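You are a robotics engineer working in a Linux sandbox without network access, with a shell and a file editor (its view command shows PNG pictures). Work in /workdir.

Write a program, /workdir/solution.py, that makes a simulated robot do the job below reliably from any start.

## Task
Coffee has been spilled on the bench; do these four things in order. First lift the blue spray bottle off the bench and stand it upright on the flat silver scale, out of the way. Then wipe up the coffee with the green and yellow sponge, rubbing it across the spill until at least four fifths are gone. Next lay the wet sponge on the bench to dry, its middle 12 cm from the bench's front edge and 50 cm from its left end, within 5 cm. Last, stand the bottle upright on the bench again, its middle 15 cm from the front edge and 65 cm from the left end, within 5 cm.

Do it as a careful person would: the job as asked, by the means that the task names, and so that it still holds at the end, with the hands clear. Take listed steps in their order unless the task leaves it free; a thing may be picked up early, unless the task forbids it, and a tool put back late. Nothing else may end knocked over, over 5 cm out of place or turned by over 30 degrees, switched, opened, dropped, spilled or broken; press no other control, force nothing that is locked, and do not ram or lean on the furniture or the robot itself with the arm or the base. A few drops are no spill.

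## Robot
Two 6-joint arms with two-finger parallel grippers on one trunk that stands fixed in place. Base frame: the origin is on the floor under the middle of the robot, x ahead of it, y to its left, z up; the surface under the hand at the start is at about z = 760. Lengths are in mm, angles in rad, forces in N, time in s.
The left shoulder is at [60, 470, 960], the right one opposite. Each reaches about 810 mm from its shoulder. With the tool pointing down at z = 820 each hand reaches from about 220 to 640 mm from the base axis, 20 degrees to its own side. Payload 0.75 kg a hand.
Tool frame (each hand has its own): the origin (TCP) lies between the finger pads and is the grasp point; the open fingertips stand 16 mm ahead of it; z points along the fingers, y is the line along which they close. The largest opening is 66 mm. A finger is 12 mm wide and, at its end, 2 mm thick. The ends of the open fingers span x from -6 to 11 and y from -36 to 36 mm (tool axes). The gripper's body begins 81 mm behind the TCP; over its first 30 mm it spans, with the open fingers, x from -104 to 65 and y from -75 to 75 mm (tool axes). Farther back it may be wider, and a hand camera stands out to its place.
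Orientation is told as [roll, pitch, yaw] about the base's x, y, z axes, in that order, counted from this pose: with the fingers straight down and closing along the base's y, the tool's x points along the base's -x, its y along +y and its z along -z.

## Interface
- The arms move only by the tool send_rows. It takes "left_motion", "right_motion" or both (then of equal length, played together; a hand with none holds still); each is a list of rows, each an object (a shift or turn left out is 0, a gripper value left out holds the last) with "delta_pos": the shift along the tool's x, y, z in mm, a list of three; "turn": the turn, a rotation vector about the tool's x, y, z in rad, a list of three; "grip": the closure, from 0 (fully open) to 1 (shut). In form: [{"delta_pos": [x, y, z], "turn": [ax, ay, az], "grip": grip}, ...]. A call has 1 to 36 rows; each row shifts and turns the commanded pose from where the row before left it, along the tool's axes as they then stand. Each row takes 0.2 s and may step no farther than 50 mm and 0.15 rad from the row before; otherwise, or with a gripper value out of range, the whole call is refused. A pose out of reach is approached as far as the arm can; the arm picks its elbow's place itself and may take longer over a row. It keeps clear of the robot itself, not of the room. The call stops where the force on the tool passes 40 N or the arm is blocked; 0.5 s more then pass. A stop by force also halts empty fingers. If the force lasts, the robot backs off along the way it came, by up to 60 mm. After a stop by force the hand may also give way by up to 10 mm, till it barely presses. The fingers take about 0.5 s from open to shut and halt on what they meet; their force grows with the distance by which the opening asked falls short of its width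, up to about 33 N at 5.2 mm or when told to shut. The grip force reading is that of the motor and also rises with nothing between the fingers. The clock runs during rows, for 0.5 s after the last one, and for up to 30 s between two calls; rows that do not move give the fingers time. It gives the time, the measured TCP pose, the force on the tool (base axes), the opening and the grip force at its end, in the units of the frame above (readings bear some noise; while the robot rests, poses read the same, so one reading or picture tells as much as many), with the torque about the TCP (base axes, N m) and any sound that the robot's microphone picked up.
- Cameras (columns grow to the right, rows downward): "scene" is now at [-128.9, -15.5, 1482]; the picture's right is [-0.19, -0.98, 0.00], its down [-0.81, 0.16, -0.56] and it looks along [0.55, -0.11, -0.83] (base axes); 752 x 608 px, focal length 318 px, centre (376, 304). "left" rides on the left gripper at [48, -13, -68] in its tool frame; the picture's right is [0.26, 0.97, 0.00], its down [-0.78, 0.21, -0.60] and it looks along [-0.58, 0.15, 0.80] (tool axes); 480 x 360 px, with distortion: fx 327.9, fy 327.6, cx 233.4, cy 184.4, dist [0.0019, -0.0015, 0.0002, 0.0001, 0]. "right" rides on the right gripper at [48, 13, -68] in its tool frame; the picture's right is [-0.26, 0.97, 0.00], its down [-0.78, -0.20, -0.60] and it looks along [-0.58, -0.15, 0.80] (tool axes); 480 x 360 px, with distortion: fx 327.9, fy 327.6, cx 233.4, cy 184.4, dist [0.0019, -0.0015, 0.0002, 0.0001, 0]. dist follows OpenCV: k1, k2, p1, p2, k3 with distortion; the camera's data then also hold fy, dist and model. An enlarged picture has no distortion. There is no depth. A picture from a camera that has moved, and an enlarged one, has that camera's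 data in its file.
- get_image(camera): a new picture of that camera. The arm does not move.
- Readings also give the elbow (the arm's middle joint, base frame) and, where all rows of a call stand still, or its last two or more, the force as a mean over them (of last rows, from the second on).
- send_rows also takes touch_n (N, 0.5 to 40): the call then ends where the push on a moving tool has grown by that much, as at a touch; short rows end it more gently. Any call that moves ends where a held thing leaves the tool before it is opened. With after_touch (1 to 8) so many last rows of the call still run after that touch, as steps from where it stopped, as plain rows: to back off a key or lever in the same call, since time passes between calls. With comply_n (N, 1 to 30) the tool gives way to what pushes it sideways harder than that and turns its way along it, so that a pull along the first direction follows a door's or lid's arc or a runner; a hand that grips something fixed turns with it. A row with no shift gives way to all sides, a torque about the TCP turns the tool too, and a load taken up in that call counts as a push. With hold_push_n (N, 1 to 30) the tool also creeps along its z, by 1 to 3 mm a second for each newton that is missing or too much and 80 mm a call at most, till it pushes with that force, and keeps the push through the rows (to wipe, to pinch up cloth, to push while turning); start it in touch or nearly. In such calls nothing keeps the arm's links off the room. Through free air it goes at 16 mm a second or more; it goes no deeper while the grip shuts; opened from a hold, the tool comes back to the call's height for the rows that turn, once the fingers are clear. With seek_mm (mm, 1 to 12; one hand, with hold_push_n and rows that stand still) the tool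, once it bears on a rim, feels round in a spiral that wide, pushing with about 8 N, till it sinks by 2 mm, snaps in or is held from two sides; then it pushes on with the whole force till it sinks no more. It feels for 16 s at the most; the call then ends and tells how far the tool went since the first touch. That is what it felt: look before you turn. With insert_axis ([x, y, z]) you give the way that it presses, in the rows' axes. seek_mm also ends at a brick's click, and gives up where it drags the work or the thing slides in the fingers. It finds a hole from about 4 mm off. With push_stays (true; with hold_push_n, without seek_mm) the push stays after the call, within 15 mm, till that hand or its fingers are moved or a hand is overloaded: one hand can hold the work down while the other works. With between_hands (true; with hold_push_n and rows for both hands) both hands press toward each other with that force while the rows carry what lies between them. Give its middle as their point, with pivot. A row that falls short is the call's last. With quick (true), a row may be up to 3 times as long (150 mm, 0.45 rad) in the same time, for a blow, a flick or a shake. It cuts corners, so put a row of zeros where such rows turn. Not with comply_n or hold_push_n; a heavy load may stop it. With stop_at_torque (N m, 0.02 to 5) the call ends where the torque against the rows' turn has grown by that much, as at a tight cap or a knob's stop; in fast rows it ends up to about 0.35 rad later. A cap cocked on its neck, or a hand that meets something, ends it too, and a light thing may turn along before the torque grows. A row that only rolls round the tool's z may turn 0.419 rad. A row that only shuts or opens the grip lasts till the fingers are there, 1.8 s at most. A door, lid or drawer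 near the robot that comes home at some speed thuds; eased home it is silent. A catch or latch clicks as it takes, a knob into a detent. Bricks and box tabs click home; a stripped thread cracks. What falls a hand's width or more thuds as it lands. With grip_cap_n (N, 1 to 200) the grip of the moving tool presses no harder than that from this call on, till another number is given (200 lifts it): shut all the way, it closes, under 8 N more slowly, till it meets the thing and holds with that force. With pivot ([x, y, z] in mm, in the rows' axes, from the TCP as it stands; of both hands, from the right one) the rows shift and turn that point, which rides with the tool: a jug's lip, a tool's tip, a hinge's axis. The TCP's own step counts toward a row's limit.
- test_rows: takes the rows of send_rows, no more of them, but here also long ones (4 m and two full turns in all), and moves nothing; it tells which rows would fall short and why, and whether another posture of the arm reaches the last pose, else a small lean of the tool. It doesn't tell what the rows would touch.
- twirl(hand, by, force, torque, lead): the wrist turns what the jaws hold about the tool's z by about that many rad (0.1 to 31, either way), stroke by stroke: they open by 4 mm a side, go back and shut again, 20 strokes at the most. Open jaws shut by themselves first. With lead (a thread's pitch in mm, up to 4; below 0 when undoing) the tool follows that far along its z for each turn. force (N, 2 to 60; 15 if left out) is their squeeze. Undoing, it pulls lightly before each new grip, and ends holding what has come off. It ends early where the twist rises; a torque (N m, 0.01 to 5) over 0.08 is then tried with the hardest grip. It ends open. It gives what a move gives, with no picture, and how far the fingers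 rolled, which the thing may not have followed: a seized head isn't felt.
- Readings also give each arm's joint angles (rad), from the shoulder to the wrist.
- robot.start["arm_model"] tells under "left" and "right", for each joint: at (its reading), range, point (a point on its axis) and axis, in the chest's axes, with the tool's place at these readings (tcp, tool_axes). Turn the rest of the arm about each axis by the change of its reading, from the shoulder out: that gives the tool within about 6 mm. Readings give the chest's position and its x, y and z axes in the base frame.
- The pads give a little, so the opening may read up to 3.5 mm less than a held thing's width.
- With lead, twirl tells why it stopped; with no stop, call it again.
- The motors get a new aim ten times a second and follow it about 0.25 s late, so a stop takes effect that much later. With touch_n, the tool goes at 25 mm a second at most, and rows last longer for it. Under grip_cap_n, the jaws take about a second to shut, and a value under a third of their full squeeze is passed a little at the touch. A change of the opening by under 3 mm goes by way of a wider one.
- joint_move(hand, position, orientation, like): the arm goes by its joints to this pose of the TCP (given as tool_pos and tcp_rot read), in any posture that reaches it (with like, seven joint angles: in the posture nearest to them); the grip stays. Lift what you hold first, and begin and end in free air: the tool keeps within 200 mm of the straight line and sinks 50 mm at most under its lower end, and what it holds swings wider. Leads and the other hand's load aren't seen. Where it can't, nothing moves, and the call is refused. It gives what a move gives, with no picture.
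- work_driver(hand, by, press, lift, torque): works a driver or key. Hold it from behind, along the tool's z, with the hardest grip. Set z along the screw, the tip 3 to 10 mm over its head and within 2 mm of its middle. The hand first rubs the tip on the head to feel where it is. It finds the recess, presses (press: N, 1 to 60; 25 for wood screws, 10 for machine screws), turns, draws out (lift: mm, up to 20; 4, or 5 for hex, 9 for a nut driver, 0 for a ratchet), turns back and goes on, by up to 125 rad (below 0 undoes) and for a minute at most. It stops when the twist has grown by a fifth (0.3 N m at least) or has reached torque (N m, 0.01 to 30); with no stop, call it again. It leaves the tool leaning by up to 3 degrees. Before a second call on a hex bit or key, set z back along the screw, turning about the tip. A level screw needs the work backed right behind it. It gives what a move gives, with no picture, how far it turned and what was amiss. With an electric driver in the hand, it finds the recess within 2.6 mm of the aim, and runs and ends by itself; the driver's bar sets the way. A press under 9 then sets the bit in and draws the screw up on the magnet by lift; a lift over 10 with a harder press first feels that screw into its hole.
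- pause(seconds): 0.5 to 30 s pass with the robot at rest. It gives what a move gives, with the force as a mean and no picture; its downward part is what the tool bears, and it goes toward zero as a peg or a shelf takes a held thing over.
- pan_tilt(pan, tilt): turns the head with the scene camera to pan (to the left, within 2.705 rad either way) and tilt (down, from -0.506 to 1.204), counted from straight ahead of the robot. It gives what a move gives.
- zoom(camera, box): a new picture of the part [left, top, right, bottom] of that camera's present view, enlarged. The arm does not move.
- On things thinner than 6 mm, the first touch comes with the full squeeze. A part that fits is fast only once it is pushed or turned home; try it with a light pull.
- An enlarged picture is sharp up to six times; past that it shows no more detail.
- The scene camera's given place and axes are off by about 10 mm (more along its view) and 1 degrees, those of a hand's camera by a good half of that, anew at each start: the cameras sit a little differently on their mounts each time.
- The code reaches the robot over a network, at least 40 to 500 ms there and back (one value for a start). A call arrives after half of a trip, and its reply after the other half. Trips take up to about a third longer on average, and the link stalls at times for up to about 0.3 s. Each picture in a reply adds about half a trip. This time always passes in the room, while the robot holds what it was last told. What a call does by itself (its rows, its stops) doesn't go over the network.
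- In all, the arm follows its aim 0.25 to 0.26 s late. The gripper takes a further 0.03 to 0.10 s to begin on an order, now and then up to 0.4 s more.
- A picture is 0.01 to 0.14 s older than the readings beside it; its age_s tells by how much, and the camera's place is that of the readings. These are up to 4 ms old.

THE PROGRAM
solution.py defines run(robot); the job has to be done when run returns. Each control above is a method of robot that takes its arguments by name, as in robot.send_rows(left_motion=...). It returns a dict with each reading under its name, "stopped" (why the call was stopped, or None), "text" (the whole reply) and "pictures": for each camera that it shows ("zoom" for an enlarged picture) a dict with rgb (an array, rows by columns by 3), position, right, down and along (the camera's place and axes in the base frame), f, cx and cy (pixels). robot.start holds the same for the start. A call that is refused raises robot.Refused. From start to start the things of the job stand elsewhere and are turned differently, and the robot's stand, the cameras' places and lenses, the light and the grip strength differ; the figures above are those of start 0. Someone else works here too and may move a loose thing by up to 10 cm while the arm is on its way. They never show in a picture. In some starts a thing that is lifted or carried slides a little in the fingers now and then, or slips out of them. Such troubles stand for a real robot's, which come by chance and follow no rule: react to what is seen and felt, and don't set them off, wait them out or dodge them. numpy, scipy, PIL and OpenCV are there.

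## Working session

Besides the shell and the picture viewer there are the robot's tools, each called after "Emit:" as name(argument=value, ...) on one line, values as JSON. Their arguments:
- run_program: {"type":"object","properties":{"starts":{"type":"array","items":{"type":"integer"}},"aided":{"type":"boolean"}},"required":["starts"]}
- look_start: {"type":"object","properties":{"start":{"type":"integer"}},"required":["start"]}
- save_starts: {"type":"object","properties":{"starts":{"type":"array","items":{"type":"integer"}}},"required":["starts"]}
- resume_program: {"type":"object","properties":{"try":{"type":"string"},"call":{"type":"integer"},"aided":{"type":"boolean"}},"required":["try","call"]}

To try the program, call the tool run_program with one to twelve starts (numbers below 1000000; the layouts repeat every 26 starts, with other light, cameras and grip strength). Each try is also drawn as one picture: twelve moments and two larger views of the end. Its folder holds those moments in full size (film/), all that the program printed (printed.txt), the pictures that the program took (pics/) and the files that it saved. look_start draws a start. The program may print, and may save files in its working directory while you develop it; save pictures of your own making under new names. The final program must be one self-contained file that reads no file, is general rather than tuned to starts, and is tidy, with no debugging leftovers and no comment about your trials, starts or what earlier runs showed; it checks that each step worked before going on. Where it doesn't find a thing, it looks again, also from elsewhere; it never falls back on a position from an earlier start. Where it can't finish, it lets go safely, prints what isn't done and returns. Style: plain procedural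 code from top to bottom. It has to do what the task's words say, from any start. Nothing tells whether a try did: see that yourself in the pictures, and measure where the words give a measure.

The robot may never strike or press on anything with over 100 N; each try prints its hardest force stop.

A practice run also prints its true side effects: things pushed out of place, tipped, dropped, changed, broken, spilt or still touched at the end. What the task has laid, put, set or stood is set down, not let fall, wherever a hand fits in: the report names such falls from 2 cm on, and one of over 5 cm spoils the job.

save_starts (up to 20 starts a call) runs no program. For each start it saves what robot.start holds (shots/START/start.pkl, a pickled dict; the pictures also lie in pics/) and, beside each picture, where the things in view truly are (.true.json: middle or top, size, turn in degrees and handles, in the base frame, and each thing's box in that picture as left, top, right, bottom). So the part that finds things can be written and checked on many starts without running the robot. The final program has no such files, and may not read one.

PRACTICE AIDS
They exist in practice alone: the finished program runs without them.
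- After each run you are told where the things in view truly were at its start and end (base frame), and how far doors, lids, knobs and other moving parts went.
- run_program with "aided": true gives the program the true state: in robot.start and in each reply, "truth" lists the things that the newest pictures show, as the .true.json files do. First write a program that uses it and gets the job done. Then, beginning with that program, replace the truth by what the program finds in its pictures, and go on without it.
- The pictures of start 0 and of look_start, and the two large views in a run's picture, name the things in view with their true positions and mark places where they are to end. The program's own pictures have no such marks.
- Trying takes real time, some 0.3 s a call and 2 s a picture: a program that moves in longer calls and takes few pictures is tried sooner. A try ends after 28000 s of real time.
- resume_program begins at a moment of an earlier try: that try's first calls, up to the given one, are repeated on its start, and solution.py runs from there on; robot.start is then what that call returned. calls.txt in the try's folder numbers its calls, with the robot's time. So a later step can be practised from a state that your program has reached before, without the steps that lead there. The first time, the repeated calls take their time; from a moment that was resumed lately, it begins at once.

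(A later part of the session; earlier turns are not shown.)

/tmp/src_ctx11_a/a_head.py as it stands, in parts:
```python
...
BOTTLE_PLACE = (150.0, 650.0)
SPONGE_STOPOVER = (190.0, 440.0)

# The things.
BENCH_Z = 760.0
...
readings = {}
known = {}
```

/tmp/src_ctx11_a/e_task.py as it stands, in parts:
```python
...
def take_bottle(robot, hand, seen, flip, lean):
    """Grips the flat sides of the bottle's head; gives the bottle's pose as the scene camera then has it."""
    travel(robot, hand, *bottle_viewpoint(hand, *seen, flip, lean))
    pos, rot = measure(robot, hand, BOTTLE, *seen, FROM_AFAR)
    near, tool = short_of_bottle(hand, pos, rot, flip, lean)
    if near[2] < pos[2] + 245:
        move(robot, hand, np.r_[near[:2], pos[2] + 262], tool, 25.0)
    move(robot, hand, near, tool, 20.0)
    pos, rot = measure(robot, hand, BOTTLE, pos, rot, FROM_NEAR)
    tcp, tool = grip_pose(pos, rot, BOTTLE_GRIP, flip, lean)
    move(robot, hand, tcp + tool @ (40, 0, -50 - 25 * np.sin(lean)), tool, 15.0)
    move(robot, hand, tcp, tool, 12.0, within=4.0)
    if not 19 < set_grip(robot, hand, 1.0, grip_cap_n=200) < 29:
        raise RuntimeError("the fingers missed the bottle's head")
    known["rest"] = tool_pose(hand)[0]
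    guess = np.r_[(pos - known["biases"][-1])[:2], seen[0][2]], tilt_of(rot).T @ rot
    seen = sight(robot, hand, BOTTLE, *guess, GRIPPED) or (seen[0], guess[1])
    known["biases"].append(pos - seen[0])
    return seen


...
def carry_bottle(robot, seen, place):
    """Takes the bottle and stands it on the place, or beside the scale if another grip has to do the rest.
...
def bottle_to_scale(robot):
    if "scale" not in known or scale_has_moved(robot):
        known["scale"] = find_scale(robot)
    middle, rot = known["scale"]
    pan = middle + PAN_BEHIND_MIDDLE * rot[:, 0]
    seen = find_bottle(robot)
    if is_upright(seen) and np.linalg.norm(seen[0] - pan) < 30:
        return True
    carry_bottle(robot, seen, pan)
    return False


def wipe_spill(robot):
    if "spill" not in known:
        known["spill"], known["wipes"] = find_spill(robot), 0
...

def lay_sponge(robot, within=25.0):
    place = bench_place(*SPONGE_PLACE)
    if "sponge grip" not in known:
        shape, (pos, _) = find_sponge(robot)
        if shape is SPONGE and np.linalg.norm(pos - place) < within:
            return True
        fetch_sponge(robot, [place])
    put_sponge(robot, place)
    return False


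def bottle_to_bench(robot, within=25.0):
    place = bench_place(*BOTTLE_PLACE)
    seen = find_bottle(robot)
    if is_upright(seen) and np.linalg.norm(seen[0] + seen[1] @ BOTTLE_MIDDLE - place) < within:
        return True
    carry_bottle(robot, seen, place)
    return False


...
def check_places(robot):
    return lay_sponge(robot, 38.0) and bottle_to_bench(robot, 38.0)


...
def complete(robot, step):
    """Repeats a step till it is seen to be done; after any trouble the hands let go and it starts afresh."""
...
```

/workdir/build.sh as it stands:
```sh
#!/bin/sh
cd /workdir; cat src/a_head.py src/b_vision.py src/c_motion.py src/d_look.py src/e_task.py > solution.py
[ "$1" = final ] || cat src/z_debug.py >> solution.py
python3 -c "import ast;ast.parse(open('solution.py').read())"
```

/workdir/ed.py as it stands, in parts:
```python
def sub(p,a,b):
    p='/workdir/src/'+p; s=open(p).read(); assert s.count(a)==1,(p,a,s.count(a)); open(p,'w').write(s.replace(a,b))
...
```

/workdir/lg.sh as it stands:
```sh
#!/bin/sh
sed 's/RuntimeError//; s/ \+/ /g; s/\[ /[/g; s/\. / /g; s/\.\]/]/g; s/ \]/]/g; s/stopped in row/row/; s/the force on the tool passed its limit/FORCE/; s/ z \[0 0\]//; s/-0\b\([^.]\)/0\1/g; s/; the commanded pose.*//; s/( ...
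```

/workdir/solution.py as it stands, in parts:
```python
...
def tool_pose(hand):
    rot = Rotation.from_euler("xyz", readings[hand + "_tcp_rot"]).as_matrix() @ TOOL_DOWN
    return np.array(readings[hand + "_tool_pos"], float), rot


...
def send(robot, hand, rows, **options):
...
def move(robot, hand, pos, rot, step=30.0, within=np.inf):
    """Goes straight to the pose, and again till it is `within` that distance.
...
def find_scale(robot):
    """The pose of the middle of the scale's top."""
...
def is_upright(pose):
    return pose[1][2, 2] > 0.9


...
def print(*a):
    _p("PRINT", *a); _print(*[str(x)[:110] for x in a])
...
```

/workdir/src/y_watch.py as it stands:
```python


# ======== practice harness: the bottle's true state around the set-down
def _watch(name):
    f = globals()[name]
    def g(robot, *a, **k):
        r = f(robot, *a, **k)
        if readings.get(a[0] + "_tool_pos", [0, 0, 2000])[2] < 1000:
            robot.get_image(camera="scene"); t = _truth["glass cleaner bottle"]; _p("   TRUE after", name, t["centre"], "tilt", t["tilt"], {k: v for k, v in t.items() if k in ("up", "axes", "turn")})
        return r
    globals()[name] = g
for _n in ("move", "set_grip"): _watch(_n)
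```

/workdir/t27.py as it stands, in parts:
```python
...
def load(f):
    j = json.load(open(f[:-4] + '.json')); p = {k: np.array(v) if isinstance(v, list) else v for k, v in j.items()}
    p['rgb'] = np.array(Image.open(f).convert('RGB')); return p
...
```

```bash
cd /workdir && python3 - <<'E'
from ed import *
sub('e_task.py','''    known["rest"] = tool_pose(hand)[0]
    send(robot, hand, [{"grip": 1.0}] * 6, grip_cap_n=8)
''','''    known["rest"] = tool_pose(hand)[0]
    move(robot, hand, *poses[-1], 10.0, within=4.0)
    send(robot, hand, [{"grip": 1.0}] * 6, grip_cap_n=8)
''')
sub('e_task.py','''        return True
    carry_bottle(robot, seen, place)
    return False


def survey''','''        return True
    if not is_upright(seen) or lay_sponge(robot, STILL_IN_PLACE):  # a falling bottle may have pushed the sponge away
        carry_bottle(robot, seen, place)
    return False


def survey''')
sub('e_task.py','lay_sponge(robot, 38.0) and bottle_to_bench(robot, 38.0)','lay_sponge(robot, STILL_IN_PLACE) and bottle_to_bench(robot, STILL_IN_PLACE)')
sub('e_task.py','def lay_sponge(robot, within=25.0)','def lay_sponge(robot, within=IN_PLACE)')
sub('e_task.py','def bottle_to_bench(robot, within=25.0)','def bottle_to_bench(robot, within=IN_PLACE)')
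sub('a_head.py','''SPONGE_STOPOVER = (190.0, 440.0)
''','''SPONGE_STOPOVER = (190.0, 440.0)
IN_PLACE, STILL_IN_PLACE = 25.0, 38.0  # how far from its place a thing may be seen, once put there and later on
''')
E
diff -r src /tmp/src_ctx11_a; cat > src/y_resume2.py <<'E'


# ======== practice harness: goes on from a fallen bottle with the last two steps
def _run(robot):
    readings.update(robot.start); known.clear()
    arms = robot.start.get("arm_model") or _pk.load(open("/workdir/shots/0/start.pkl", "rb"))["arm_model"]
    known.update({"arms": arms, "head mount": np.zeros(6), "biases": [np.zeros(3)]})
    complete(robot, survey); known["scale"] = find_scale(robot)
    print(complete(robot, bottle_to_bench), complete(robot, check_places))
E
./build.sh && cat src/y_resume2.py src/y_watch.py >> solution.py; ls -d runs/*start85 runs/*start61 runs/*start55 runs/*start54
```

```text
diff -r src/a_head.py /tmp/src_ctx11_a/a_head.py
18d17
< IN_PLACE, STILL_IN_PLACE = 25.0, 38.0  # how far from its place a thing may be seen, once put there and later on
diff -r src/e_task.py /tmp/src_ctx11_a/e_task.py
201d200
<     move(robot, hand, *poses[-1], 10.0, within=4.0)
421c420
< def lay_sponge(robot, within=IN_PLACE):
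---
> def lay_sponge(robot, within=25.0):
432c431
< def bottle_to_bench(robot, within=IN_PLACE):
---
> def bottle_to_bench(robot, within=25.0):
437,438c436
<     if not is_upright(seen) or lay_sponge(robot, STILL_IN_PLACE):  # a falling bottle may have pushed the sponge away
<         carry_bottle(robot, seen, place)
---
>     carry_bottle(robot, seen, place)
451c449
<     return lay_sponge(robot, STILL_IN_PLACE) and bottle_to_bench(robot, STILL_IN_PLACE)
---
>     return lay_sponge(robot, 38.0) and bottle_to_bench(robot, 38.0)
Only in src: y_watch.py
runs/033_start54
runs/033_start55
runs/033_start61
runs/036_start54
runs/037_start54
runs/038_start54
runs/039_start54
runs/040_start55
runs/041_start54
runs/042_start61
runs/043_start54
runs/043_start55
runs/044_start85
runs/045_start54
runs/045_start61
runs/047_start85
runs/050_start61
runs/052_start85
runs/053_start61
runs/054_start61
runs/055_start85
runs/056_start61
runs/058_start54
runs/058_start55
runs/059_start55
runs/060_start54
```

Emit:
resume_program(try="065_start127", call=150, aided=true)

```text
start 127: the program ran to its end; ended at 521 s after 186 calls; force stops 0; side effects: none; picture: runs/067_start127/film.png
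truly, at the start (base frame, mm): glass cleaner bottle middle [430.0, -7.0, 872.0], turned -58.0 degrees; flat digital scale pan top [378.0, -200.0, 778.0], turned -90.0 degrees; bench sponge middle [383.0, 290.0, 776.0]; bench front top [410.0, -350.0, 760.0], turned -90.0 degrees; glass cleaner bottle trigger middle [413.0, 19.0, 940.0], turned to -0.0 degrees (shut 0.0, open 20.0); flat digital scale middle [360.0, -200.0, 769.0], turned -90.0 degrees; flat digital scale tare button middle [274.0, -255.0, 779.0], slid to -0.0 (shut 0.0, open 2.0); black hex nut middle [520.0, -83.0, 767.0], turned -70.0 degrees; thin hex bolt middle [516.0, -42.0, 768.0], turned -12.0 degrees; undersize washer middle [519.0, -122.0, 765.0], turned -90.0 degrees; blue goods tray middle [540.0, -80.0, 771.0], turned -90.0 degrees; large washer middle [560.0, -120.0, 765.0], turned -90.0 degrees; long hex bolt middle [560.0, -40.0, 769.0], turned 10.0 degrees; pen middle [525.0, 100.0, 765.0], turned -94.0 degrees; ink pad middle [528.0, 310.0, 767.0], turned -90.0 degrees; count key middle [625.0, 181.0, 804.0], slid to -0.0 (shut 0.0, open 4.0)
truly, at the end (base frame, mm): glass cleaner bottle middle [368.0, 0.0, 872.0], turned 75.0 degrees; flat digital scale pan top [378.0, -200.0, 778.0], turned -90.0 degrees; bench sponge middle [340.0, 148.0, 776.0]; bench front top [410.0, -350.0, 760.0], turned -90.0 degrees; blue dust cloth middle [350.0, 489.0, 764.0], its own corners [[234.0, 593.0, 764.0], [245.0, 376.0, 763.0], [463.0, 387.0, 767.0], [453.0, 602.0, 765.0]], 100% lying open; flat digital scale tare button middle [274.0, -255.0, 779.0], slid to -0.0 (shut 0.0, open 2.0); old yellow lot card middle [528.0, 520.0, 760.0], its own corners [[493.0, 585.0, 760.0], [487.0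, 459.0, 760.0], [563.0, 455.0, 760.0], [569.0, 581.0, 760.0]], 100% lying open; ink pad middle [528.0, 310.0, 767.0], turned -90.0 degrees; red reject tray middle [594.0, -412.0, 774.0], turned -90.0 degrees; flat digital scale middle [360.0, -200.0, 769.0], turned -90.0 degrees; green pass tray middle [594.0, -335.0, 774.0], turned -90.0 degrees; white lot card middle [620.0, 480.0, 760.0], turned -86.0 degrees; ink pad lid middle [602.0, 310.0, 765.0], turned to 182.0 degrees (shut 0.0, open 182.0)
truly, parts that move: glass cleaner bottle trigger turns from 0 (shut) to 20 (open) degrees: -0 at the start, -0 to -0 on the way, -0 at the end; flat digital scale tare button slides from 0 (shut) to 2 (open) mm: -0 at the start, -0 to -0 on the way, -0 at the end; count key slides from 0 (shut) to 4 (open) mm: -0 at the start, -0 to -0 on the way, -0 at the end; ink pad lid turns from 0 (shut) to 182 (open) degrees: 182 at the start, 182 to 182 on the way, 182 at the end; add to lot key slides from 0 (shut) to 4 (open) mm: -0 at the start, -0 to -0 on the way, -0 at the end; clear lot key slides from 0 (shut) to 4 (open) mm: -0 at the start, -0 to -0 on the way, -0 at the end; measure key slides from 0 (shut) to 4 (open) mm: -0 at the start, -0 to -0 on the way, -0 at the end; field knob turns from -35 (shut) to 35 (open) degrees: -35 at the start, -35 to -35 on the way, -35 at the end
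Starting afresh, as the bottle slipped out of the fingers
True True
```

```bash
cd /workdir && ./lg.sh 067_start127 | grep -v scale_outline | cut -c1-150 | sed -n '14,75p'
```

```text
[312.5 c27] move l at [353.2 97 816.9] err [0.2 1 0.3] rot 0.4 w 417 F [3 -3 5] op 46.2
[312.5 c28] TRUE after move [356.0, 39.0, 794.0] tilt 86 {}
[319.0 c32] move l at [351.9 81 791.2] err [0.4 -1 3.3] rot 0.3 w 425 F [-2 0 19] op 45.4
[319.0 c33] TRUE after move [355.0, 30.0, 784.0] tilt 91 {}
[320.7 c34] set_grip -> 32.30 [349.2 82.3 786.8] 28.6
[320.7 c35] TRUE after set_grip [356.0, 30.0, 786.0] tilt 90 {}
[333.4 c37] follow [318 67.9 922.5] err [-2.9 5.4 -18] [2.5, -14.3, -8.8] 32.3
[335.9 c39] move l at [321.2 62.8 941] err [0.3 0.3 0.5] rot 0.4 w 376 F [0 0 -15] op 32.3
[335.9 c40] TRUE after move [329.0, 70.0, 885.0] tilt 6 {}
[339.4 c42] set_grip -> 32.30 [321.6 62.2 942.6] 28.7
[339.4 c43] TRUE after set_grip [334.0, 68.0, 886.0] tilt 1 {}
[339.4 c44] sight -> ([325.3 75.7 784], <yaw -104.7 z [0 0]>) d [-0.5 13.7 0] fit3 q [96 96] err [-10.8 -0.5 10.5] tilt 1
[341.4 c45] move l at [321.1 63.5 952.6] err [-0.5 1.3 -2] rot 0.4 w 379 F [1 0 -14] op 32.3
[341.4 c46] TRUE after move [333.0, 69.0, 896.0] tilt 1 {}
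[342.8 c47] move l at [321.2 62.6 961] err [-0.4 0.4 0.4] rot 0.2 w 380 F [-1 0 -15] op 32.3
[342.8 c48] TRUE after move [333.0, 68.0, 904.0] tilt 1 {}
[342.8 c49] sight -> ([326.3 76.8 801.7], <yaw -105.4 z [-0.5 -0.3]>) d [1.4 0.7 -0.7] fit4 q [96 97] err [-9 0.6 10.2] tilt 1
[346.8 c50] move l at [386.5 -66.6 958.9] err [-0.3 -1.1 -1.7] rot 0.3 w 519 F [-7 21 -5] op 32.3
[346.8 c51] TRUE after move [398.0, -62.0, 900.0] tilt 2 {}
[346.8 c52] sight -> ([389.6 -50.3 797.4], <yaw -105.2 z [0 -0.7]>) d [-0.6 2.8 -2.9] fit5 q [93 94] err [-10.6 3.5 9.8] tilt 2
[349.8 c53] move l at [389.2 -64.1 931.4] err [0.5 -0.6 1.8] rot 0.5 w 515 F [-1 0 1] op 32.3
[349.8 c54] TRUE after move [401.0, -59.0, 873.0] tilt 2 {}
[351.3 c55] move l at [389.5 -64.8 931] err [0.3 -0.7 4.6] rot 0.6 w 514 F [-1 -2 4] op 32.3
[351.3 c56] TRUE after move [402.0, -60.0, 873.0] tilt 1 {}
[352.8 c57] move l at [390 -64.4 931] err [0.8 -0.3 5] rot 0.8 w 514 F [-6 16 4] op 32.3
[352.8 c58] TRUE after move [403.0, -60.0, 873.0] tilt 1 {}
[354.3 c59] move l at [389.8 -65.1 931] err [0.6 -1 5] rot 0.8 w 515 F [-3 8 6] op 32.3
[354.3 c60] TRUE after move [402.0, -60.0, 873.0] tilt 1 {}
[355.8 c61] move l at [390.5 -65.4 931] err [1.3 -1.3 5] rot 0.8 w 515 F [-2 9 8] op 32.3
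[355.8 c62] TRUE after move [403.0, -60.0, 873.0] tilt 1 {}
[355.8 c62] lower_till_borne 
[358.5 c63] set_grip -> 46.20 [390.5 -65.3 931] 0.1
[358.5 c64] TRUE after set_grip [403.0, -62.0, 873.0] tilt 2 {}
[360.8 c65] move l at [331.9 -47.1 960.5] err [0.5 2.4 -10.8] rot 1.5 w 491 F [5 -18 -5] op 46.2
[360.8 c66] TRUE after move [400.0, -60.0, 872.0] tilt 0 {}
[362.6 c67] set_grip -> 65.90 [331.1 -46.6 959.8] 0.0
[362.6 c68] TRUE after set_grip [400.0, -60.0, 872.0] tilt 0 {}
[364.7 c69] move l at [330.1 -46.7 1050.4] err [-1 -0.1 0.4] rot 0.3 w 514 F [1 0 -8] op 65.9
[370.5 c70] move l at [312.6 450.3 1067.5] err [2.6 0.3 -2.5] rot 1.6 w 400 F [-10 -1 -8] op 65.9
[370.5 c72] find_bottle -> ([399.1 -52.1 760], <yaw -106.0>) fit6 q [86 89] err [-3.2 -0.3 0.5]
[370.5 c74] find_sponge -> ({..}, ([339.3 237.8 760], <yaw 140.2>)) fit7 q [99 92] err [-2.7 -1.2 0]
[370.5 c76] find_sponge -> ({..}, ([339.3 237.9 760], <yaw -39.7>)) fit8 q [99 91] err [-2.7 -1.1 0]
[370.5 c76] plan_carry -> ((left, 0.00, 0.00, -0.79), [339 149 760]) 
[376.5 c77] move l at [319.9 254.3 1048.5] err [-0.2 0.4 -1.5] rot 1.0 w 445 F [-8 8 -5] op 65.9
[378.9 c78] move l at [320.3 252.3 902.9] err [0.2 -1.6 1.9] rot 0.2 w 368 F [2 -2 6] op 65.9
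[378.9 c79] TRUE after move [400.0, -60.0, 872.0] tilt 0 {}
[378.9 c80] measure -> ([344.2 238.3 761.5], <yaw -40.7 z [-1 -0.2]>) d [4.8 0.4 1.5] in tool [-27.1 4.6 109.4] fit9 q [100 64] err [2.2 -0.7 1.5]
[383.3 c81] move l at [338.8 228.4 833.5] err [1.4 0.7 -1.2] rot 0.3 w 378 F [-7 10 3] op 65.9
[383.3 c82] TRUE after move [400.0, -60.0, 872.0] tilt 0 {}
[383.3 c83] measure -> ([343.7 230.5 760.4], <yaw -41.1 z [-1.6 -0.6]>) d [-0.5 -7.9 -1.2] in tool [-2 -8 40.7] fit10 q [100 68] err [1.7 -8.5 0.4]
[386.8 c84] move l at [336.6 220.7 829.8] err [-0.1 0.9 0.5] rot 0.1 w 381 F [-7 10 4] op 65.9
[386.8 c85] TRUE after move [400.0, -60.0, 872.0] tilt 0 {}
[389.3 c86] move l at [336.6 218.8 808.2] err [-0.1 -1 -0.1] rot 0.3 w 379 F [1 -2 6] op 65.9
[389.3 c87] TRUE after move [400.0, -60.0, 872.0] tilt 0 {}
[395.2 c89] measure -> ([351.8 246 760.6], <yaw -39.3 z [-1.6 -0.6]>) d [-5.7 -0.3 -0.3] in tool [5.7 -1.3 3.9] fit11 q [99 0] err [-0.2 -4 0.6]
[397.5 c90] move l at [354.1 245 787.4] err [1.1 0.4 -0.2] rot 0.2 w 368 F [3 -1 6] op 65.9
[397.5 c91] TRUE after move [400.0, -60.0, 872.0] tilt 0 {}
[400.3 c92] set_grip -> 50.20 [352.9 245.2 786.5] 4.8
[400.3 c93] TRUE after set_grip [400.0, -60.0, 872.0] tilt 0 {}
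[402.9 c94] move l at [353.8 243 814.6] err [0.9 -2.2 4.1] rot 0.6 w 371 F [-2 1 -7] op 49.6
[402.9 c95] TRUE after move [400.0, -60.0, 872.0] tilt 0 {}
[405.2 c96] move l at [345.5 152 805.4] err [0.6 3.4 -5.1] rot 0.6 w 429 F [-9 12 2] op 49.4
```

```bash
cd /workdir && ./lg.sh 067_start127 | grep -v scale_outline | cut -c1-150 | sed -n '/^\[42[0-9]/,$p' | grep -v "TRUE after move \[400" | head -48
```

```text
[421.6 c110] set_grip -> 65.90 [340.2 140.8 826.7] 0.1
[421.6 c111] TRUE after set_grip [400.0, -60.0, 872.0] tilt 0 {}
[423.6 c112] move l at [338.6 140.3 888.6] err [-0.3 0.1 -0.1] rot 0.3 w 449 F [-1 2 -8] op 65.9
[426.6 c114] move l at [337.8 140 1051.4] err [-0.8 -0.3 1.4] rot 0.2 w 519 F [-4 4 -8] op 65.9
[430.5 c115] move l at [306.9 449.8 1071.2] err [-3.1 -0.2 1.2] rot 1.0 w 397 F [9 -2 3] op 65.9
[430.5 c117] find_bottle -> ([399.2 -52.1 760], <yaw -105.9>) fit14 q [86 89] err [-3.1 -0.3 0.5]
[430.5 c119] find_sponge -> ({..}, ([337.5 146.6 760], <yaw 136.2>)) fit15 q [99 91] err [-2.5 -1.4 0]
[430.5 c119] plan_carry -> ((right, 3.14, 0.66, 1.05), [369 -1 760]) 
[437.8 c120] move r at [287.8 -150.8 1013.6] err [1.9 -0.4 -8.4] rot 1.6 w 417 F [-6 -11 -4] op 65.7
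[437.8 c121] measure -> ([406 -44.7 759.8], <yaw -105.4 z [1 -0.2]>) d [6.7 7.4 -0.2] in tool [-138.3 4.6 91.4] fit16 q [92 83] err [3.7 7.1 0.3]
[442.2 c122] move r at [358.8 -137.6 1021.6] err [-0.9 0.5 -0.2] rot 0.6 w 408 F [-12 -7 -5] op 65.7
[443.6 c123] move r at [360.3 -137.7 986.7] err [0.6 0.4 0.7] rot 0.3 w 391 F [2 0 6] op 65.7
[443.6 c125] measure -> ([407.8 -45.3 760.6], <yaw -106.2 z [0.9 0.3]>) d [1.9 -0.6 0.8] in tool [-68.2 -21.7 78] fit17 q [91 77] err [5.5 6.6 1.2]
[446.9 c126] move r at [388 -117.2 997.2] err [0.3 -1.2 -2] rot 0.3 w 426 F [-10 -9 -4] op 65.7
[450.0 c128] move r at [408.2 -47.7 972.4] err [0.9 -0.5 0.8] rot 0.6 w 472 F [-11 -11 -1] op 65.7
[451.9 c130] set_grip -> 23.70 [408.5 -46.8 972.8] 28.9
[451.9 c131] TRUE after set_grip [402.0, -60.0, 873.0] tilt 1 {}
[451.9 c132] sight -> ([402.2 -52.2 760], <yaw -106.2 z [0 0]>) d [-0.8 -6.5 0] fit18 q [93 90] err [-2.2 -0.4 -0.5] tilt 1
[453.9 c133] move r at [406.2 -48.3 975.1] err [-2.3 -1.5 -9.7] rot 1.5 w 475 F [-1 -1 -12] op 23.7
[453.9 c134] TRUE after move [398.0, -64.0, 875.0] tilt 2 {}
[456.1 c135] move r at [409.1 -45.6 1024] err [0.6 1.2 9.2] rot 0.8 w 491 F [-1 0 -9] op 0.0
[456.1 c135] PRINT Starting afresh, as the bottle slipped out of the fingers
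[457.7 c136] set_grip -> 65.70 [409.7 -45.9 1025.9] 0.0
[458.8 c137] move r at [409.4 -46.6 1048] err [-0.3 -0.7 -2] rot 0.4 w 500 F [0 0 -8] op 65.7
[464.4 c138] move r at [310.9 -500.9 1067.2] err [0.9 -0.9 -2.8] rot 1.5 w 398 F [-7 2 -6] op 65.7
[464.4 c138] let_go 
[464.4 c140] find_bottle -> ([396.6 -53.8 760], <yaw -106.3>) fit19 q [87 88] err [-2.8 0 0.5]
[464.4 c142] find_sponge -> ({..}, ([337.5 146.6 760], <yaw 136.1>)) fit20 q [99 91] err [-2.5 -1.4 0]
[464.4 c142] plan_carry -> ((right, 3.14, 0.83, 1.31), [369 -1 760]) 
[471.6 c143] move r at [269.2 -131.7 1015.4] err [1.1 -0.6 -6.6] rot 2.0 w 427 F [-5 -12 -4] op 65.7
[471.6 c144] measure -> ([403.9 -46.7 759.4], <yaw -105.7 z [1 -0.4]>) d [7.3 7.1 -0.6] in tool [-136.7 4.9 95.6] fit21 q [91 83] err [4.6 7.1 -0.1]
[477.8 c145] move r at [354.8 -142.7 1021.9] err [-1 0.7 0.5] rot 0.8 w 372 F [-6 -4 0] op 65.7
[479.3 c146] move r at [355.6 -144 970.4] err [-0.2 -0.6 -0.8] rot 0.4 w 349 F [2 0 7] op 65.7
[479.3 c147] TRUE after move [397.0, -62.0, 872.0] tilt 0 {}
[479.3 c148] measure -> ([404.3 -51.2 762.1], <yaw -106.8 z [0.4 -0.1]>) d [0.4 -4.5 2.7] in tool [-68.2 -21.6 76.6] fit22 q [87 73] err [4.8 2.7 2.6]
[482.6 c149] move r at [380.8 -127.6 989.3] err [-0.6 -0.3 -0.6] rot 0.3 w 381 F [-9 -8 -1] op 65.7
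[482.6 c150] TRUE after move [397.0, -62.0, 872.0] tilt 0 {}
[485.7 c151] move r at [405.2 -53.3 972.5] err [1.5 -0.2 -0.6] rot 0.2 w 435 F [-8 -10 0] op 65.7
[485.7 c152] TRUE after move [397.0, -62.0, 872.0] tilt 0 {}
[487.5 c153] set_grip -> 23.70 [405.6 -52.8 972.9] 28.7
[487.5 c154] TRUE after set_grip [400.0, -62.0, 873.0] tilt 1 {}
[487.5 c155] sight -> ([399.8 -54.5 760], <yaw -106.9 z [0 0]>) d [1.2 3.7 0] fit23 q [93 90] err [-2.6 -0.6 -0.5] tilt 1
[489.4 c156] move r at [403.7 -53.4 973.6] err [-1.9 -0.6 -11.3] rot 1.5 w 439 F [1 0 -15] op 23.7
[489.4 c157] TRUE after move [396.0, -65.0, 874.0] tilt 2 {}
[491.9 c158] move r at [405.6 -54 1013.7] err [0 -1.2 -1.2] rot 0.2 w 451 F [0 2 -15] op 23.7
[491.9 c159] sight -> ([400.1 -56 800.5], <yaw -107.1 z [0 -0.2]>) d [0.3 -0.4 -0.3] fit24 q [93 90] err [-2.4 0.8 0] tilt 1
[494.3 c160] move r at [375.8 1 1018.5] err [1 0.3 3.6] rot 0.7 w 471 F [-12 -14 -8] op 23.7
[494.3 c161] sight -> ([372.2 -1.8 805.3], <yaw -105.4 z [-0.4 -0.1]>) d [2.1 -1.1 -0.3] fit25 q [93 90] err [-1.1 -1 -0.2]
```

```bash
cd /workdir && for r in 055_start85 056_start61 059_start55 060_start54; do echo == $r; ls runs/$r | tr '\n' ' ' | cut -c1-100; echo; head -2 runs/$r/calls.txt; head -2 runs/$r/log.txt | cut -c1-100; done; grep -n "PRINT\|let_go" runs/044_start85/log.txt | head -5 | cut -c1-160
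```

```text
== 055_start85
calls.txt film film.png log.txt pics printed.txt solution.py 

1 7.9 s send_rows
2 9.1 s send_rows
== 056_start61
calls.txt film film.png fit_00.jpg fit_00.pkl fit_01.jpg fit_01.pkl fit_02.jpg fit_02.pkl fit_03.jpg

1 1.1 s send_rows
2 5.0 s send_rows
[ 210.8 c7] head_mount -> [ 5.6  8.8  0.4  0.  -0.  -0. ] 
[ 213.0 c9] find_bench -> ([221. 649. 760.], <yaw 0.0 z [0. 0.]>) 
== 059_start55
calls.txt film film.png fit_00.jpg fit_00.pkl fit_01.jpg fit_01.pkl fit_02.jpg fit_02.pkl fit_03.jpg

1 3.1 s send_rows
2 11.2 s send_rows
[  74.1 c7] head_mount -> [ 7.7  7.2  5.7 -0.  -0.  -0. ] 
[  76.4 c9] find_bench -> ([219. 649. 760.], <yaw 0.0 z [0. 0.]>) 
== 060_start54
calls.txt film film.png fit_00.jpg fit_00.pkl fit_01.jpg fit_01.pkl fit_02.jpg fit_02.pkl fit_03.jpg

1 1.6 s send_rows
2 4.4 s send_rows
[ 296.6 c7] head_mount -> [ 8.3  1.6 15.7  0.   0.   0. ] 
[ 298.3 c9] find_bench -> ([223. 749. 760.], <yaw 0.0 z [0. 0.]>) 
91:[ 165.3 c100] PRINT Starting afresh, as the right arm was stopped: stopped in row 12 (right hand): the held thing left the tool; the commanded pose is now th
95:[ 172.6 c103] let_go  
104:[ 221.5 c134] PRINT Starting afresh, as the bottle is not where it was seen
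108:[ 232.4 c137] let_go  
117:[ 279.9 c169] PRINT Starting afresh, as the bottle is not where it was seen
```

```bash
cd /workdir && ./build.sh && cat src/y_resume2.py >> solution.py
```

```text
(no output)
```

Emit:
resume_program(try="044_start85", call=103, aided=true)

```text
start 85: the program ran to its end; ended at 335 s after 97 calls; force stops 0; side effects: none; picture: runs/068_start85/film.png
truly, at the start (base frame, mm): glass cleaner bottle middle [429.0, -122.0, 872.0], turned 9.0 degrees; flat digital scale pan top [378.0, -300.0, 778.0], turned -90.0 degrees; bench sponge middle [369.0, 91.0, 776.0]; bench front top [410.0, -450.0, 760.0], turned -90.0 degrees; glass cleaner bottle trigger middle [398.0, -127.0, 940.0], turned to -0.0 degrees (shut 0.0, open 20.0); flat digital scale middle [360.0, -300.0, 769.0], turned -90.0 degrees; flat digital scale tare button middle [274.0, -355.0, 779.0], slid to -0.0 (shut 0.0, open 2.0); undersize washer middle [519.0, -222.0, 765.0], turned -90.0 degrees; black hex nut middle [520.0, -183.0, 767.0], turned -70.0 degrees; pen middle [525.0, 0.0, 765.0], turned -94.0 degrees; large washer middle [560.0, -220.0, 765.0], turned -90.0 degrees; blue goods tray middle [540.0, -180.0, 771.0], turned -90.0 degrees; thin hex bolt middle [516.0, -142.0, 768.0], turned -12.0 degrees; ink pad middle [528.0, 210.0, 767.0], turned -90.0 degrees; green pass tray middle [594.0, -435.0, 774.0], turned -90.0 degrees; grey console cable middle [635.0, -235.0, 765.0]
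truly, at the end (base frame, mm): glass cleaner bottle middle [370.0, -101.0, 872.0], turned 45.0 degrees; flat digital scale pan top [378.0, -300.0, 778.0], turned -90.0 degrees; bench sponge middle [338.0, 62.0, 776.0]; bench front top [410.0, -450.0, 760.0], turned -90.0 degrees; blue dust cloth middle [350.0, 389.0, 764.0], its own corners [[234.0, 493.0, 764.0], [245.0, 276.0, 763.0], [463.0, 287.0, 767.0], [453.0, 502.0, 765.0]], 100% lying open; flat digital scale tare button middle [274.0, -355.0, 779.0], slid to -0.0 (shut 0.0, open 2.0); flat digital scale middle [360.0, -300.0, 769.0], turned -90.0 degrees; old yellow lot card middle [528.0, 420.0, 760.0], its own corners [[493.0, 485.0, 760.0], [487.0, 358.0, 760.0], [563.0, 354.0, 760.0], [569.0, 481.0, 760.0]], 100% lying open; glass cleaner bottle trigger middle [349.0, -123.0, 940.0], turned to -0.0 degrees (shut 0.0, open 20.0); red reject tray middle [594.0, -512.0, 774.0], turned -90.0 degrees; green pass tray middle [594.0, -435.0, 774.0], turned -90.0 degrees; white lot card middle [620.0, 380.0, 760.0], turned -86.0 degrees; ink pad middle [528.0, 210.0, 767.0], turned -90.0 degrees
truly, parts that move: glass cleaner bottle trigger turns from 0 (shut) to 20 (open) degrees: -0 at the start, -0 to -0 on the way, -0 at the end; flat digital scale tare button slides from 0 (shut) to 2 (open) mm: -0 at the start, -0 to -0 on the way, -0 at the end; clear lot key slides from 0 (shut) to 4 (open) mm: -0 at the start, -0 to -0 on the way, -0 at the end; add to lot key slides from 0 (shut) to 4 (open) mm: -0 at the start, -0 to -0 on the way, -0 at the end; field knob turns from -35 (shut) to 35 (open) degrees: -35 at the start, -35 to -35 on the way, -35 at the end; measure key slides from 0 (shut) to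 4 (open) mm: -0 at the start, -0 to -0 on the way, -0 at the end; count key slides from 0 (shut) to 4 (open) mm: -0 at the start, -0 to -0 on the way, -0 at the end; ink pad lid turns from 0 (shut) to 182 (open) degrees: 182 at the start, 182 to 182 on the way, 182 at the end
Starting afresh, as the fingers missed the bottle's neck
True True
```

```bash
cd /workdir && ./lg.sh 068_start85 | grep -v scale_outline | cut -c1-150 | sed -n '3,42p'
```

```text
[179.6 c16] find_bottle -> ([346.3 -167.2 799.3], <yaw 103.9 z [5.7 56.7]>) fit0 q [77 70] err [-8.7 0.1 8.5] tilt 88
[179.6 c16] plan_raising -> (right, 40, 1.61, 2.09) 
[193.2 c17] move r at [354.7 -121.5 1040.9] err [3.6 -1.9 -9.1] rot 1.7 w 521 F [-12 -15 -9] op 66.1
[195.1 c18] move r at [350.9 -120.7 927] err [-0.2 -1.1 1.2] rot 0.3 w 463 F [2 1 6] op 66.1
[195.1 c19] measure -> ([382.9 -19 816.2], <yaw -2.6 z [2.3 3.8]>) d [21.3 -3.2 1] in tool [-92.8 -21.9 92.1] fit1 q [81 67] err [16.9 36 38.2] tilt 8
[198.7 c20] move r at [380.7 -48.5 865.6] err [0.9 0.6 -0.9] rot 0.2 w 517 F [-14 -17 -1] op 66.1
[198.7 c21] measure -> ([379.5 -25.1 815.1], <yaw -2.2 z [2.2 4.4]>) d [-3.4 -6.1 -1.2] in tool [-20.4 3.6 21.5] fit2 q [80 94] err [13.5 29.9 37.1] t
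[200.9 c22] set_grip -> 46.10 [380.7 -48.1 865.7] 0.1
[202.9 c23] move r at [379.8 -28.4 849.9] err [0.6 -0.3 -1.1] rot 0.1 w 529 F [-13 -18 0] op 46.1
[205.2 c24] move r at [379.8 -23.4 820] err [0.1 0.2 0.7] rot 0.1 w 529 F [2 1 5] op 46.1
[206.4 c25] set_grip -> 0.00 [380.8 -23.3 820] 25.6
[206.4 c25] PRINT Starting afresh, as the fingers missed the bottle's neck
[208.2 c26] set_grip -> 65.90 [380.3 -22.5 820.3] 0.1
[210.2 c27] move r at [377.5 -30.4 875.8] err [-2 -0.8 -6.3] rot 0.7 w 532 F [-1 -1 -9] op 65.9
[214.4 c28] move r at [337.1 -87.6 1054.7] err [0.6 -0.5 4.7] rot 0.6 w 535 F [1 2 -8] op 65.9
[223.5 c30] move r at [309.2 -502.6 1065.4] err [-0.8 -2.6 -4.6] rot 1.7 w 396 F [-11 3 -9] op 65.9
[223.5 c30] let_go 
[223.5 c36] find_bottle -> ([346.7 -167.2 788.6], <yaw 164.3 z [15.4 55.2]>) fit3 q [76 69] err [2.8 -1.6 -6.4] tilt 88
[223.5 c36] plan_raising -> (right, 40, 1.82, 2.09) 
[236.9 c37] move r at [356.3 -129.6 1044.4] err [-1.1 -0.9 -5.6] rot 1.5 w 502 F [-12 -13 -6] op 65.9
[239.2 c38] move r at [359.9 -123.8 889.4] err [2.5 4.9 2.7] rot 0.6 w 437 F [2 3 6] op 65.9
[239.2 c39] measure -> ([389.5 -18.1 785.7], <yaw 4.8 z [3 -3.2]>) d [1.6 1.8 0.7] in tool [-91.6 -0.3 93.8] fit4 q [84 67] err [23.5 36.9 8.7] tilt 8
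[243.2 c40] move r at [381.6 -52.4 831.7] err [1.4 -1.3 -1.6] rot 0.2 w 491 F [-12 -14 0] op 65.9
[243.2 c41] measure -> ([385.1 -13.4 786.2], <yaw 5.2 z [3 -4]>) d [-4.4 4.7 0.5] in tool [-34.5 7.3 21.6] fit5 q [75 92] err [19.1 41.6 9.2] tilt 88
[246.2 c42] set_grip -> 45.90 [381.6 -52 831.6] 0.1
[248.6 c43] move r at [382.2 -21 821.6] err [-1.3 -1.9 -0.1] rot 0.4 w 514 F [-14 -17 2] op 45.9
[251.1 c44] move r at [386.6 -11.1 790.4] err [1.2 1.3 -0.1] rot 0.3 w 524 F [-11 -16 4] op 45.9
[252.8 c45] set_grip -> 29.50 [386.2 -9.6 789.5] 32.1
[265.0 c47] follow [366.2 -148.8 935.2] err [-3.5 0.4 -2.8] [-14.8, -4.9, 2.9] 29.3
[266.0 c48] move r at [370.1 -150.4 937.2] err [0.4 -1.2 -0.8] rot 0.3 w 440 F [-14 -4 1] op 29.3
[268.9 c50] set_grip -> 29.30 [371.6 -150.1 938.3] 31.4
[268.9 c51] sight -> ([377.1 -157.3 784], <yaw -145.4 z [0 0]>) d [6.8 -5.4 0] fit6 q [97 76] err [-5.9 -1.2 1.5] tilt 3
[270.3 c52] move r at [369.8 -150.7 945.4] err [-1.8 -0.6 -4.9] rot 0.6 w 438 F [15 6 -18] op 29.3
[271.3 c53] move r at [371.4 -150.3 956.6] err [-0.2 -0.2 0.3] rot 0.4 w 437 F [1 0 -15] op 29.3
[271.3 c54] sight -> ([387.1 -151.7 804.9], <yaw -145.6 z [-3.3 -1.5]>) d [10.2 5.9 2.6] fit7 q [97 81] err [4.1 4.6 3.9] tilt 3
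[272.8 c55] move r at [379.9 -139.3 960.4] err [-0.3 1.1 4.1] rot 0.7 w 451 F [-15 -8 1] op 29.3
[272.8 c56] sight -> ([396.4 -140.8 807.8], <yaw -144.2 z [-3.7 -1.7]>) d [11 5.7 1.7] fit8 q [97 88] err [4.5 4.2 2.7] tilt 4
[275.3 c57] move r at [374.4 -143.6 919.9] err [1.2 -0.4 -1] rot 0.2 w 452 F [4 3 0] op 29.3
[276.4 c58] move r at [374.2 -143.9 917.8] err [-0.2 -0.3 2.9] rot 0.3 w 451 F [-10 -4 3] op 29.3
[277.4 c59] move r at [375.3 -143.1 917.5] err [0.9 0.5 4.7] rot 0.3 w 453 F [-13 -6 8] op 29.3
```

```bash
cd /workdir && ./build.sh final && awk 'length>120{print FNR": "length}' solution.py; grep -c "" solution.py; grep -nE "truth|open\(|imwrite|debug|harness" solution.py; tail -4 solution.py; cp solution.py /tmp/solution_final_b.py; rm -rf /tmp/src_ctx11_b; cp -r src /tmp/src_ctx11_b; md5sum solution.py
```

```text
1418
            let_go(robot)
            print("Not done: " + "; ".join(name for name, _ in STEPS[number:]))
            return
    print("All four steps are done.")
e6854cf54386c6b4a30aa58996ff22d1  solution.py
```

Emit:
run_program(starts=[138,139,140,141,142,143,144,145,146,147,148,149])

```text
start 138: the program ran to its end; ended at 263 s after 164 calls; force stops 0; side effects: none; picture: runs/069_start138/film.png
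truly, at the start (base frame, mm): glass cleaner bottle middle [417.0, -135.0, 872.0], turned -65.0 degrees; flat digital scale pan top [378.0, -300.0, 778.0], turned -90.0 degrees; bench sponge middle [340.0, 191.0, 776.0]; bench front top [410.0, -450.0, 760.0], turned -90.0 degrees; glass cleaner bottle trigger middle [405.0, -107.0, 940.0], turned to -0.0 degrees (shut 0.0, open 20.0); ink pad middle [528.0, 210.0, 767.0], turned -90.0 degrees; pen middle [525.0, 0.0, 765.0], turned -94.0 degrees; flat digital scale middle [360.0, -300.0, 769.0], turned -90.0 degrees; count key middle [625.0, 81.0, 804.0], slid to -0.0 (shut 0.0, open 4.0); flat digital scale tare button middle [274.0, -355.0, 779.0], slid to -0.0 (shut 0.0, open 2.0); measure key middle [625.0, 27.0, 804.0], slid to -0.0 (shut 0.0, open 4.0); blue dust cloth middle [350.0, 389.0, 764.0], its own corners [[234.0, 493.0, 764.0], [245.0, 276.0, 763.0], [463.0, 287.0, 767.0], [453.0, 502.0, 765.0]], 100% lying open; ink pad lid middle [602.0, 210.0, 765.0], turned to 182.0 degrees (shut 0.0, open 182.0); add to lot key middle [625.0, -27.0, 804.0], slid to -0.0 (shut 0.0, open 4.0); main switch middle [675.0, 84.0, 832.0], turned to 22.0 degrees (shut -22.0, open 22.0); back light switch middle [675.0, 38.0, 832.0], turned to 22.0 degrees (shut -22.0, open 22.0)
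truly, at the end (base frame, mm): glass cleaner bottle middle [371.0, -94.0, 872.0], turned -89.0 degrees; flat digital scale pan top [378.0, -300.0, 778.0], turned -90.0 degrees; bench sponge middle [336.0, 54.0, 776.0]; bench front top [410.0, -450.0, 760.0], turned -90.0 degrees; blue dust cloth middle [350.0, 389.0, 764.0], its own corners [[234.0, 493.0, 764.0], [245.0, 276.0, 763.0], [463.0, 287.0, 767.0], [453.0, 502.0, 765.0]], 100% lying open; flat digital scale tare button middle [274.0, -355.0, 779.0], slid to -0.0 (shut 0.0, open 2.0); flat digital scale middle [360.0, -300.0, 769.0], turned -90.0 degrees; old yellow lot card middle [528.0, 420.0, 760.0], its own corners [[493.0, 485.0, 760.0], [487.0, 359.0, 760.0], [563.0, 355.0, 760.0], [569.0, 481.0, 760.0]], 100% lying open; red reject tray middle [594.0, -512.0, 774.0], turned -90.0 degrees; green pass tray middle [594.0, -435.0, 774.0], turned -90.0 degrees; ink pad middle [528.0, 210.0, 767.0], turned -90.0 degrees; white lot card middle [620.0, 380.0, 760.0], turned -86.0 degrees
truly, parts that move: glass cleaner bottle trigger turns from 0 (shut) to 20 (open) degrees: -0 at the start, -0 to -0 on the way, -0 at the end; count key slides from 0 (shut) to 4 (open) mm: -0 at the start, -0 to -0 on the way, -0 at the end; flat digital scale tare button slides from 0 (shut) to 2 (open) mm: -0 at the start, -0 to -0 on the way, -0 at the end; measure key slides from 0 (shut) to 4 (open) mm: -0 at the start, -0 to -0 on the way, -0 at the end; ink pad lid turns from 0 (shut) to 182 (open) degrees: 182 at the start, 182 to 182 on the way, 182 at the end; add to lot key slides from 0 (shut) to 4 (open) mm: -0 at the start, -0 to -0 on the way, -0 at the end; main switch turns from -22 (shut) to 22 (open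) degrees: 22 at the start, 22 to 22 on the way, 22 at the end; back light switch turns from -22 (shut) to 22 (open) degrees: 22 at the start, 22 to 22 on the way, 22 at the end
Starting afresh, as the bottle did not come up far enough
Starting afresh, as the bottle did not come up far enough
All four steps are done.

start 139: the program ran to its end; ended at 174 s after 119 calls; force stops 0; side effects: none; picture: runs/069_start139/film.png
truly, at the start (base frame, mm): glass cleaner bottle middle [425.0, -37.0, 872.0], turned -4.0 degrees; flat digital scale pan top [378.0, -200.0, 778.0], turned -90.0 degrees; bench sponge middle [422.0, 88.0, 776.0]; bench front top [410.0, -350.0, 760.0], turned -90.0 degrees; glass cleaner bottle trigger middle [394.0, -35.0, 940.0], turned to -0.0 degrees (shut 0.0, open 20.0); pen middle [525.0, 100.0, 765.0], turned -94.0 degrees; ink pad middle [528.0, 310.0, 767.0], turned -90.0 degrees; flat digital scale middle [360.0, -200.0, 769.0], turned -90.0 degrees; flat digital scale tare button middle [274.0, -255.0, 779.0], slid to -0.0 (shut 0.0, open 2.0); count key middle [625.0, 181.0, 804.0], slid to -0.0 (shut 0.0, open 4.0); measure key middle [625.0, 127.0, 804.0], slid to -0.0 (shut 0.0, open 4.0); add to lot key middle [625.0, 73.0, 804.0], slid to -0.0 (shut 0.0, open 4.0); main switch middle [675.0, 184.0, 832.0], turned to 22.0 degrees (shut -22.0, open 22.0); ink pad lid middle [602.0, 310.0, 765.0], turned to 182.0 degrees (shut 0.0, open 182.0); back light switch middle [675.0, 138.0, 832.0], turned to 22.0 degrees (shut -22.0, open 22.0); thin hex bolt middle [516.0, -42.0, 768.0], turned -12.0 degrees
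truly, at the end (base frame, mm): glass cleaner bottle middle [373.0, -3.0, 872.0], turned 45.0 degrees; flat digital scale pan top [378.0, -200.0, 778.0], turned -90.0 degrees; bench sponge middle [339.0, 150.0, 776.0]; bench front top [410.0, -350.0, 760.0], turned -90.0 degrees; blue dust cloth middle [350.0, 489.0, 764.0], its own corners [[234.0, 593.0, 764.0], [245.0, 376.0, 763.0], [463.0, 387.0, 767.0], [453.0, 602.0, 765.0]], 100% lying open; flat digital scale tare button middle [274.0, -255.0, 779.0], slid to -0.0 (shut 0.0, open 2.0); old yellow lot card middle [528.0, 520.0, 760.0], its own corners [[493.0, 585.0, 760.0], [487.0, 458.0, 760.0], [563.0, 454.0, 760.0], [569.0, 581.0, 760.0]], 100% lying open; ink pad middle [528.0, 310.0, 767.0], turned -90.0 degrees; red reject tray middle [594.0, -412.0, 774.0], turned -90.0 degrees; flat digital scale middle [360.0, -200.0, 769.0], turned -90.0 degrees; green pass tray middle [594.0, -335.0, 774.0], turned -90.0 degrees; white lot card middle [620.0, 480.0, 760.0], turned -86.0 degrees; ink pad lid middle [602.0, 310.0, 765.0], turned to 182.0 degrees (shut 0.0, open 182.0)
truly, parts that move: glass cleaner bottle trigger turns from 0 (shut) to 20 (open) degrees: -0 at the start, -0 to -0 on the way, -0 at the end; flat digital scale tare button slides from 0 (shut) to 2 (open) mm: -0 at the start, -0 to -0 on the way, -0 at the end; count key slides from 0 (shut) to 4 (open) mm: -0 at the start, -0 to -0 on the way, -0 at the end; measure key slides from 0 (shut) to 4 (open) mm: -0 at the start, -0 to -0 on the way, -0 at the end; add to lot key slides from 0 (shut) to 4 (open) mm: -0 at the start, -0 to -0 on the way, -0 at the end; main switch turns from -22 (shut) to 22 (open) degrees: 22 at the start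, 22 to 22 on the way, 22 at the end; ink pad lid turns from 0 (shut) to 182 (open) degrees: 182 at the start, 182 to 182 on the way, 182 at the end; back light switch turns from -22 (shut) to 22 (open) degrees: 22 at the start, 22 to 22 on the way, 22 at the end
All four steps are done.

start 140: the program ran to its end; ended at 227 s after 147 calls; force stops 0; side effects: none; picture: runs/069_start140/film.png
truly, at the start (base frame, mm): glass cleaner bottle middle [479.0, 15.0, 872.0], turned -6.0 degrees; flat digital scale pan top [428.0, -150.0, 778.0], turned -90.0 degrees; bench sponge middle [493.0, 204.0, 776.0]; bench front top [460.0, -300.0, 760.0], turned -90.0 degrees; glass cleaner bottle trigger middle [448.0, 18.0, 940.0], turned to -0.0 degrees (shut 0.0, open 20.0); flat digital scale tare button middle [324.0, -205.0, 779.0], slid to -0.0 (shut 0.0, open 2.0); flat digital scale middle [410.0, -150.0, 769.0], turned -90.0 degrees; undersize washer middle [569.0, -72.0, 765.0], turned -90.0 degrees; black hex nut middle [570.0, -33.0, 767.0], turned -70.0 degrees; thin hex bolt middle [566.0, 8.0, 768.0], turned -12.0 degrees; blue goods tray middle [590.0, -30.0, 771.0], turned -90.0 degrees; large washer middle [610.0, -70.0, 765.0], turned -90.0 degrees; long hex bolt middle [610.0, 10.0, 769.0], turned 10.0 degrees; grey console cable middle [685.0, -84.0, 765.0]; green pass tray middle [644.0, -285.0, 774.0], turned -90.0 degrees
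truly, at the end (base frame, mm): glass cleaner bottle middle [420.0, 45.0, 872.0], turned 49.0 degrees; flat digital scale pan top [428.0, -150.0, 778.0], turned -90.0 degrees; bench sponge middle [384.0, 196.0, 776.0]; bench front top [460.0, -300.0, 760.0], turned -90.0 degrees; blue dust cloth middle [400.0, 539.0, 764.0], its own corners [[284.0, 643.0, 764.0], [295.0, 426.0, 763.0], [513.0, 437.0, 767.0], [503.0, 652.0, 765.0]], 100% lying open; flat digital scale tare button middle [324.0, -205.0, 779.0], slid to -0.0 (shut 0.0, open 2.0); ink pad middle [578.0, 360.0, 767.0], turned -90.0 degrees; old yellow lot card middle [578.0, 570.0, 760.0], its own corners [[543.0, 635.0, 760.0], [537.0, 509.0, 760.0], [613.0, 505.0, 760.0], [619.0, 631.0, 760.0]], 100% lying open
truly, parts that move: glass cleaner bottle trigger turns from 0 (shut) to 20 (open) degrees: -0 at the start, -0 to -0 on the way, -0 at the end; flat digital scale tare button slides from 0 (shut) to 2 (open) mm: -0 at the start, -0 to -0 on the way, -0 at the end; clear lot key slides from 0 (shut) to 4 (open) mm: -0 at the start, -0 to -0 on the way, -0 at the end; add to lot key slides from 0 (shut) to 4 (open) mm: -0 at the start, -0 to -0 on the way, -0 at the end; measure key slides from 0 (shut) to 4 (open) mm: -0 at the start, -0 to -0 on the way, -0 at the end; field knob turns from -35 (shut) to 35 (open) degrees: -35 at the start, -35 to -35 on the way, -35 at the end; count key slides from 0 (shut) to 4 (open) mm: -0 at the start, -0 to -0 on the way, -0 at the end; back light switch turns from -22 (shut) to 22 (open) degrees: 22 at the start, 22 to 22 on the way, 22 at the end
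All four steps are done.

start 141: the program ran to its end; ended at 205 s after 120 calls; force stops 0; side effects: none; picture: runs/069_start141/film.png
truly, at the start (base frame, mm): glass cleaner bottle middle [425.0, -11.0, 872.0], turned -72.0 degrees; flat digital scale pan top [378.0, -200.0, 778.0], turned -90.0 degrees; bench sponge middle [410.0, 218.0, 776.0]; bench front top [410.0, -350.0, 760.0], turned -90.0 degrees; glass cleaner bottle trigger middle [416.0, 18.0, 940.0], turned to -0.0 degrees (shut 0.0, open 20.0); flat digital scale tare button middle [274.0, -255.0, 779.0], slid to -0.0 (shut 0.0, open 2.0); flat digital scale middle [360.0, -200.0, 769.0], turned -90.0 degrees; pen middle [525.0, 100.0, 765.0], turned -94.0 degrees; thin hex bolt middle [516.0, -42.0, 768.0], turned -12.0 degrees; measure key middle [625.0, 127.0, 804.0], slid to -0.0 (shut 0.0, open 4.0); ink pad middle [528.0, 310.0, 767.0], turned -90.0 degrees; count key middle [625.0, 181.0, 804.0], slid to -0.0 (shut 0.0, open 4.0); add to lot key middle [625.0, 73.0, 804.0], slid to -0.0 (shut 0.0, open 4.0); long hex bolt middle [560.0, -40.0, 769.0], turned 10.0 degrees; clear lot key middle [625.0, 19.0, 804.0], slid to -0.0 (shut 0.0, open 4.0); black hex nut middle [520.0, -83.0, 767.0], turned -70.0 degrees
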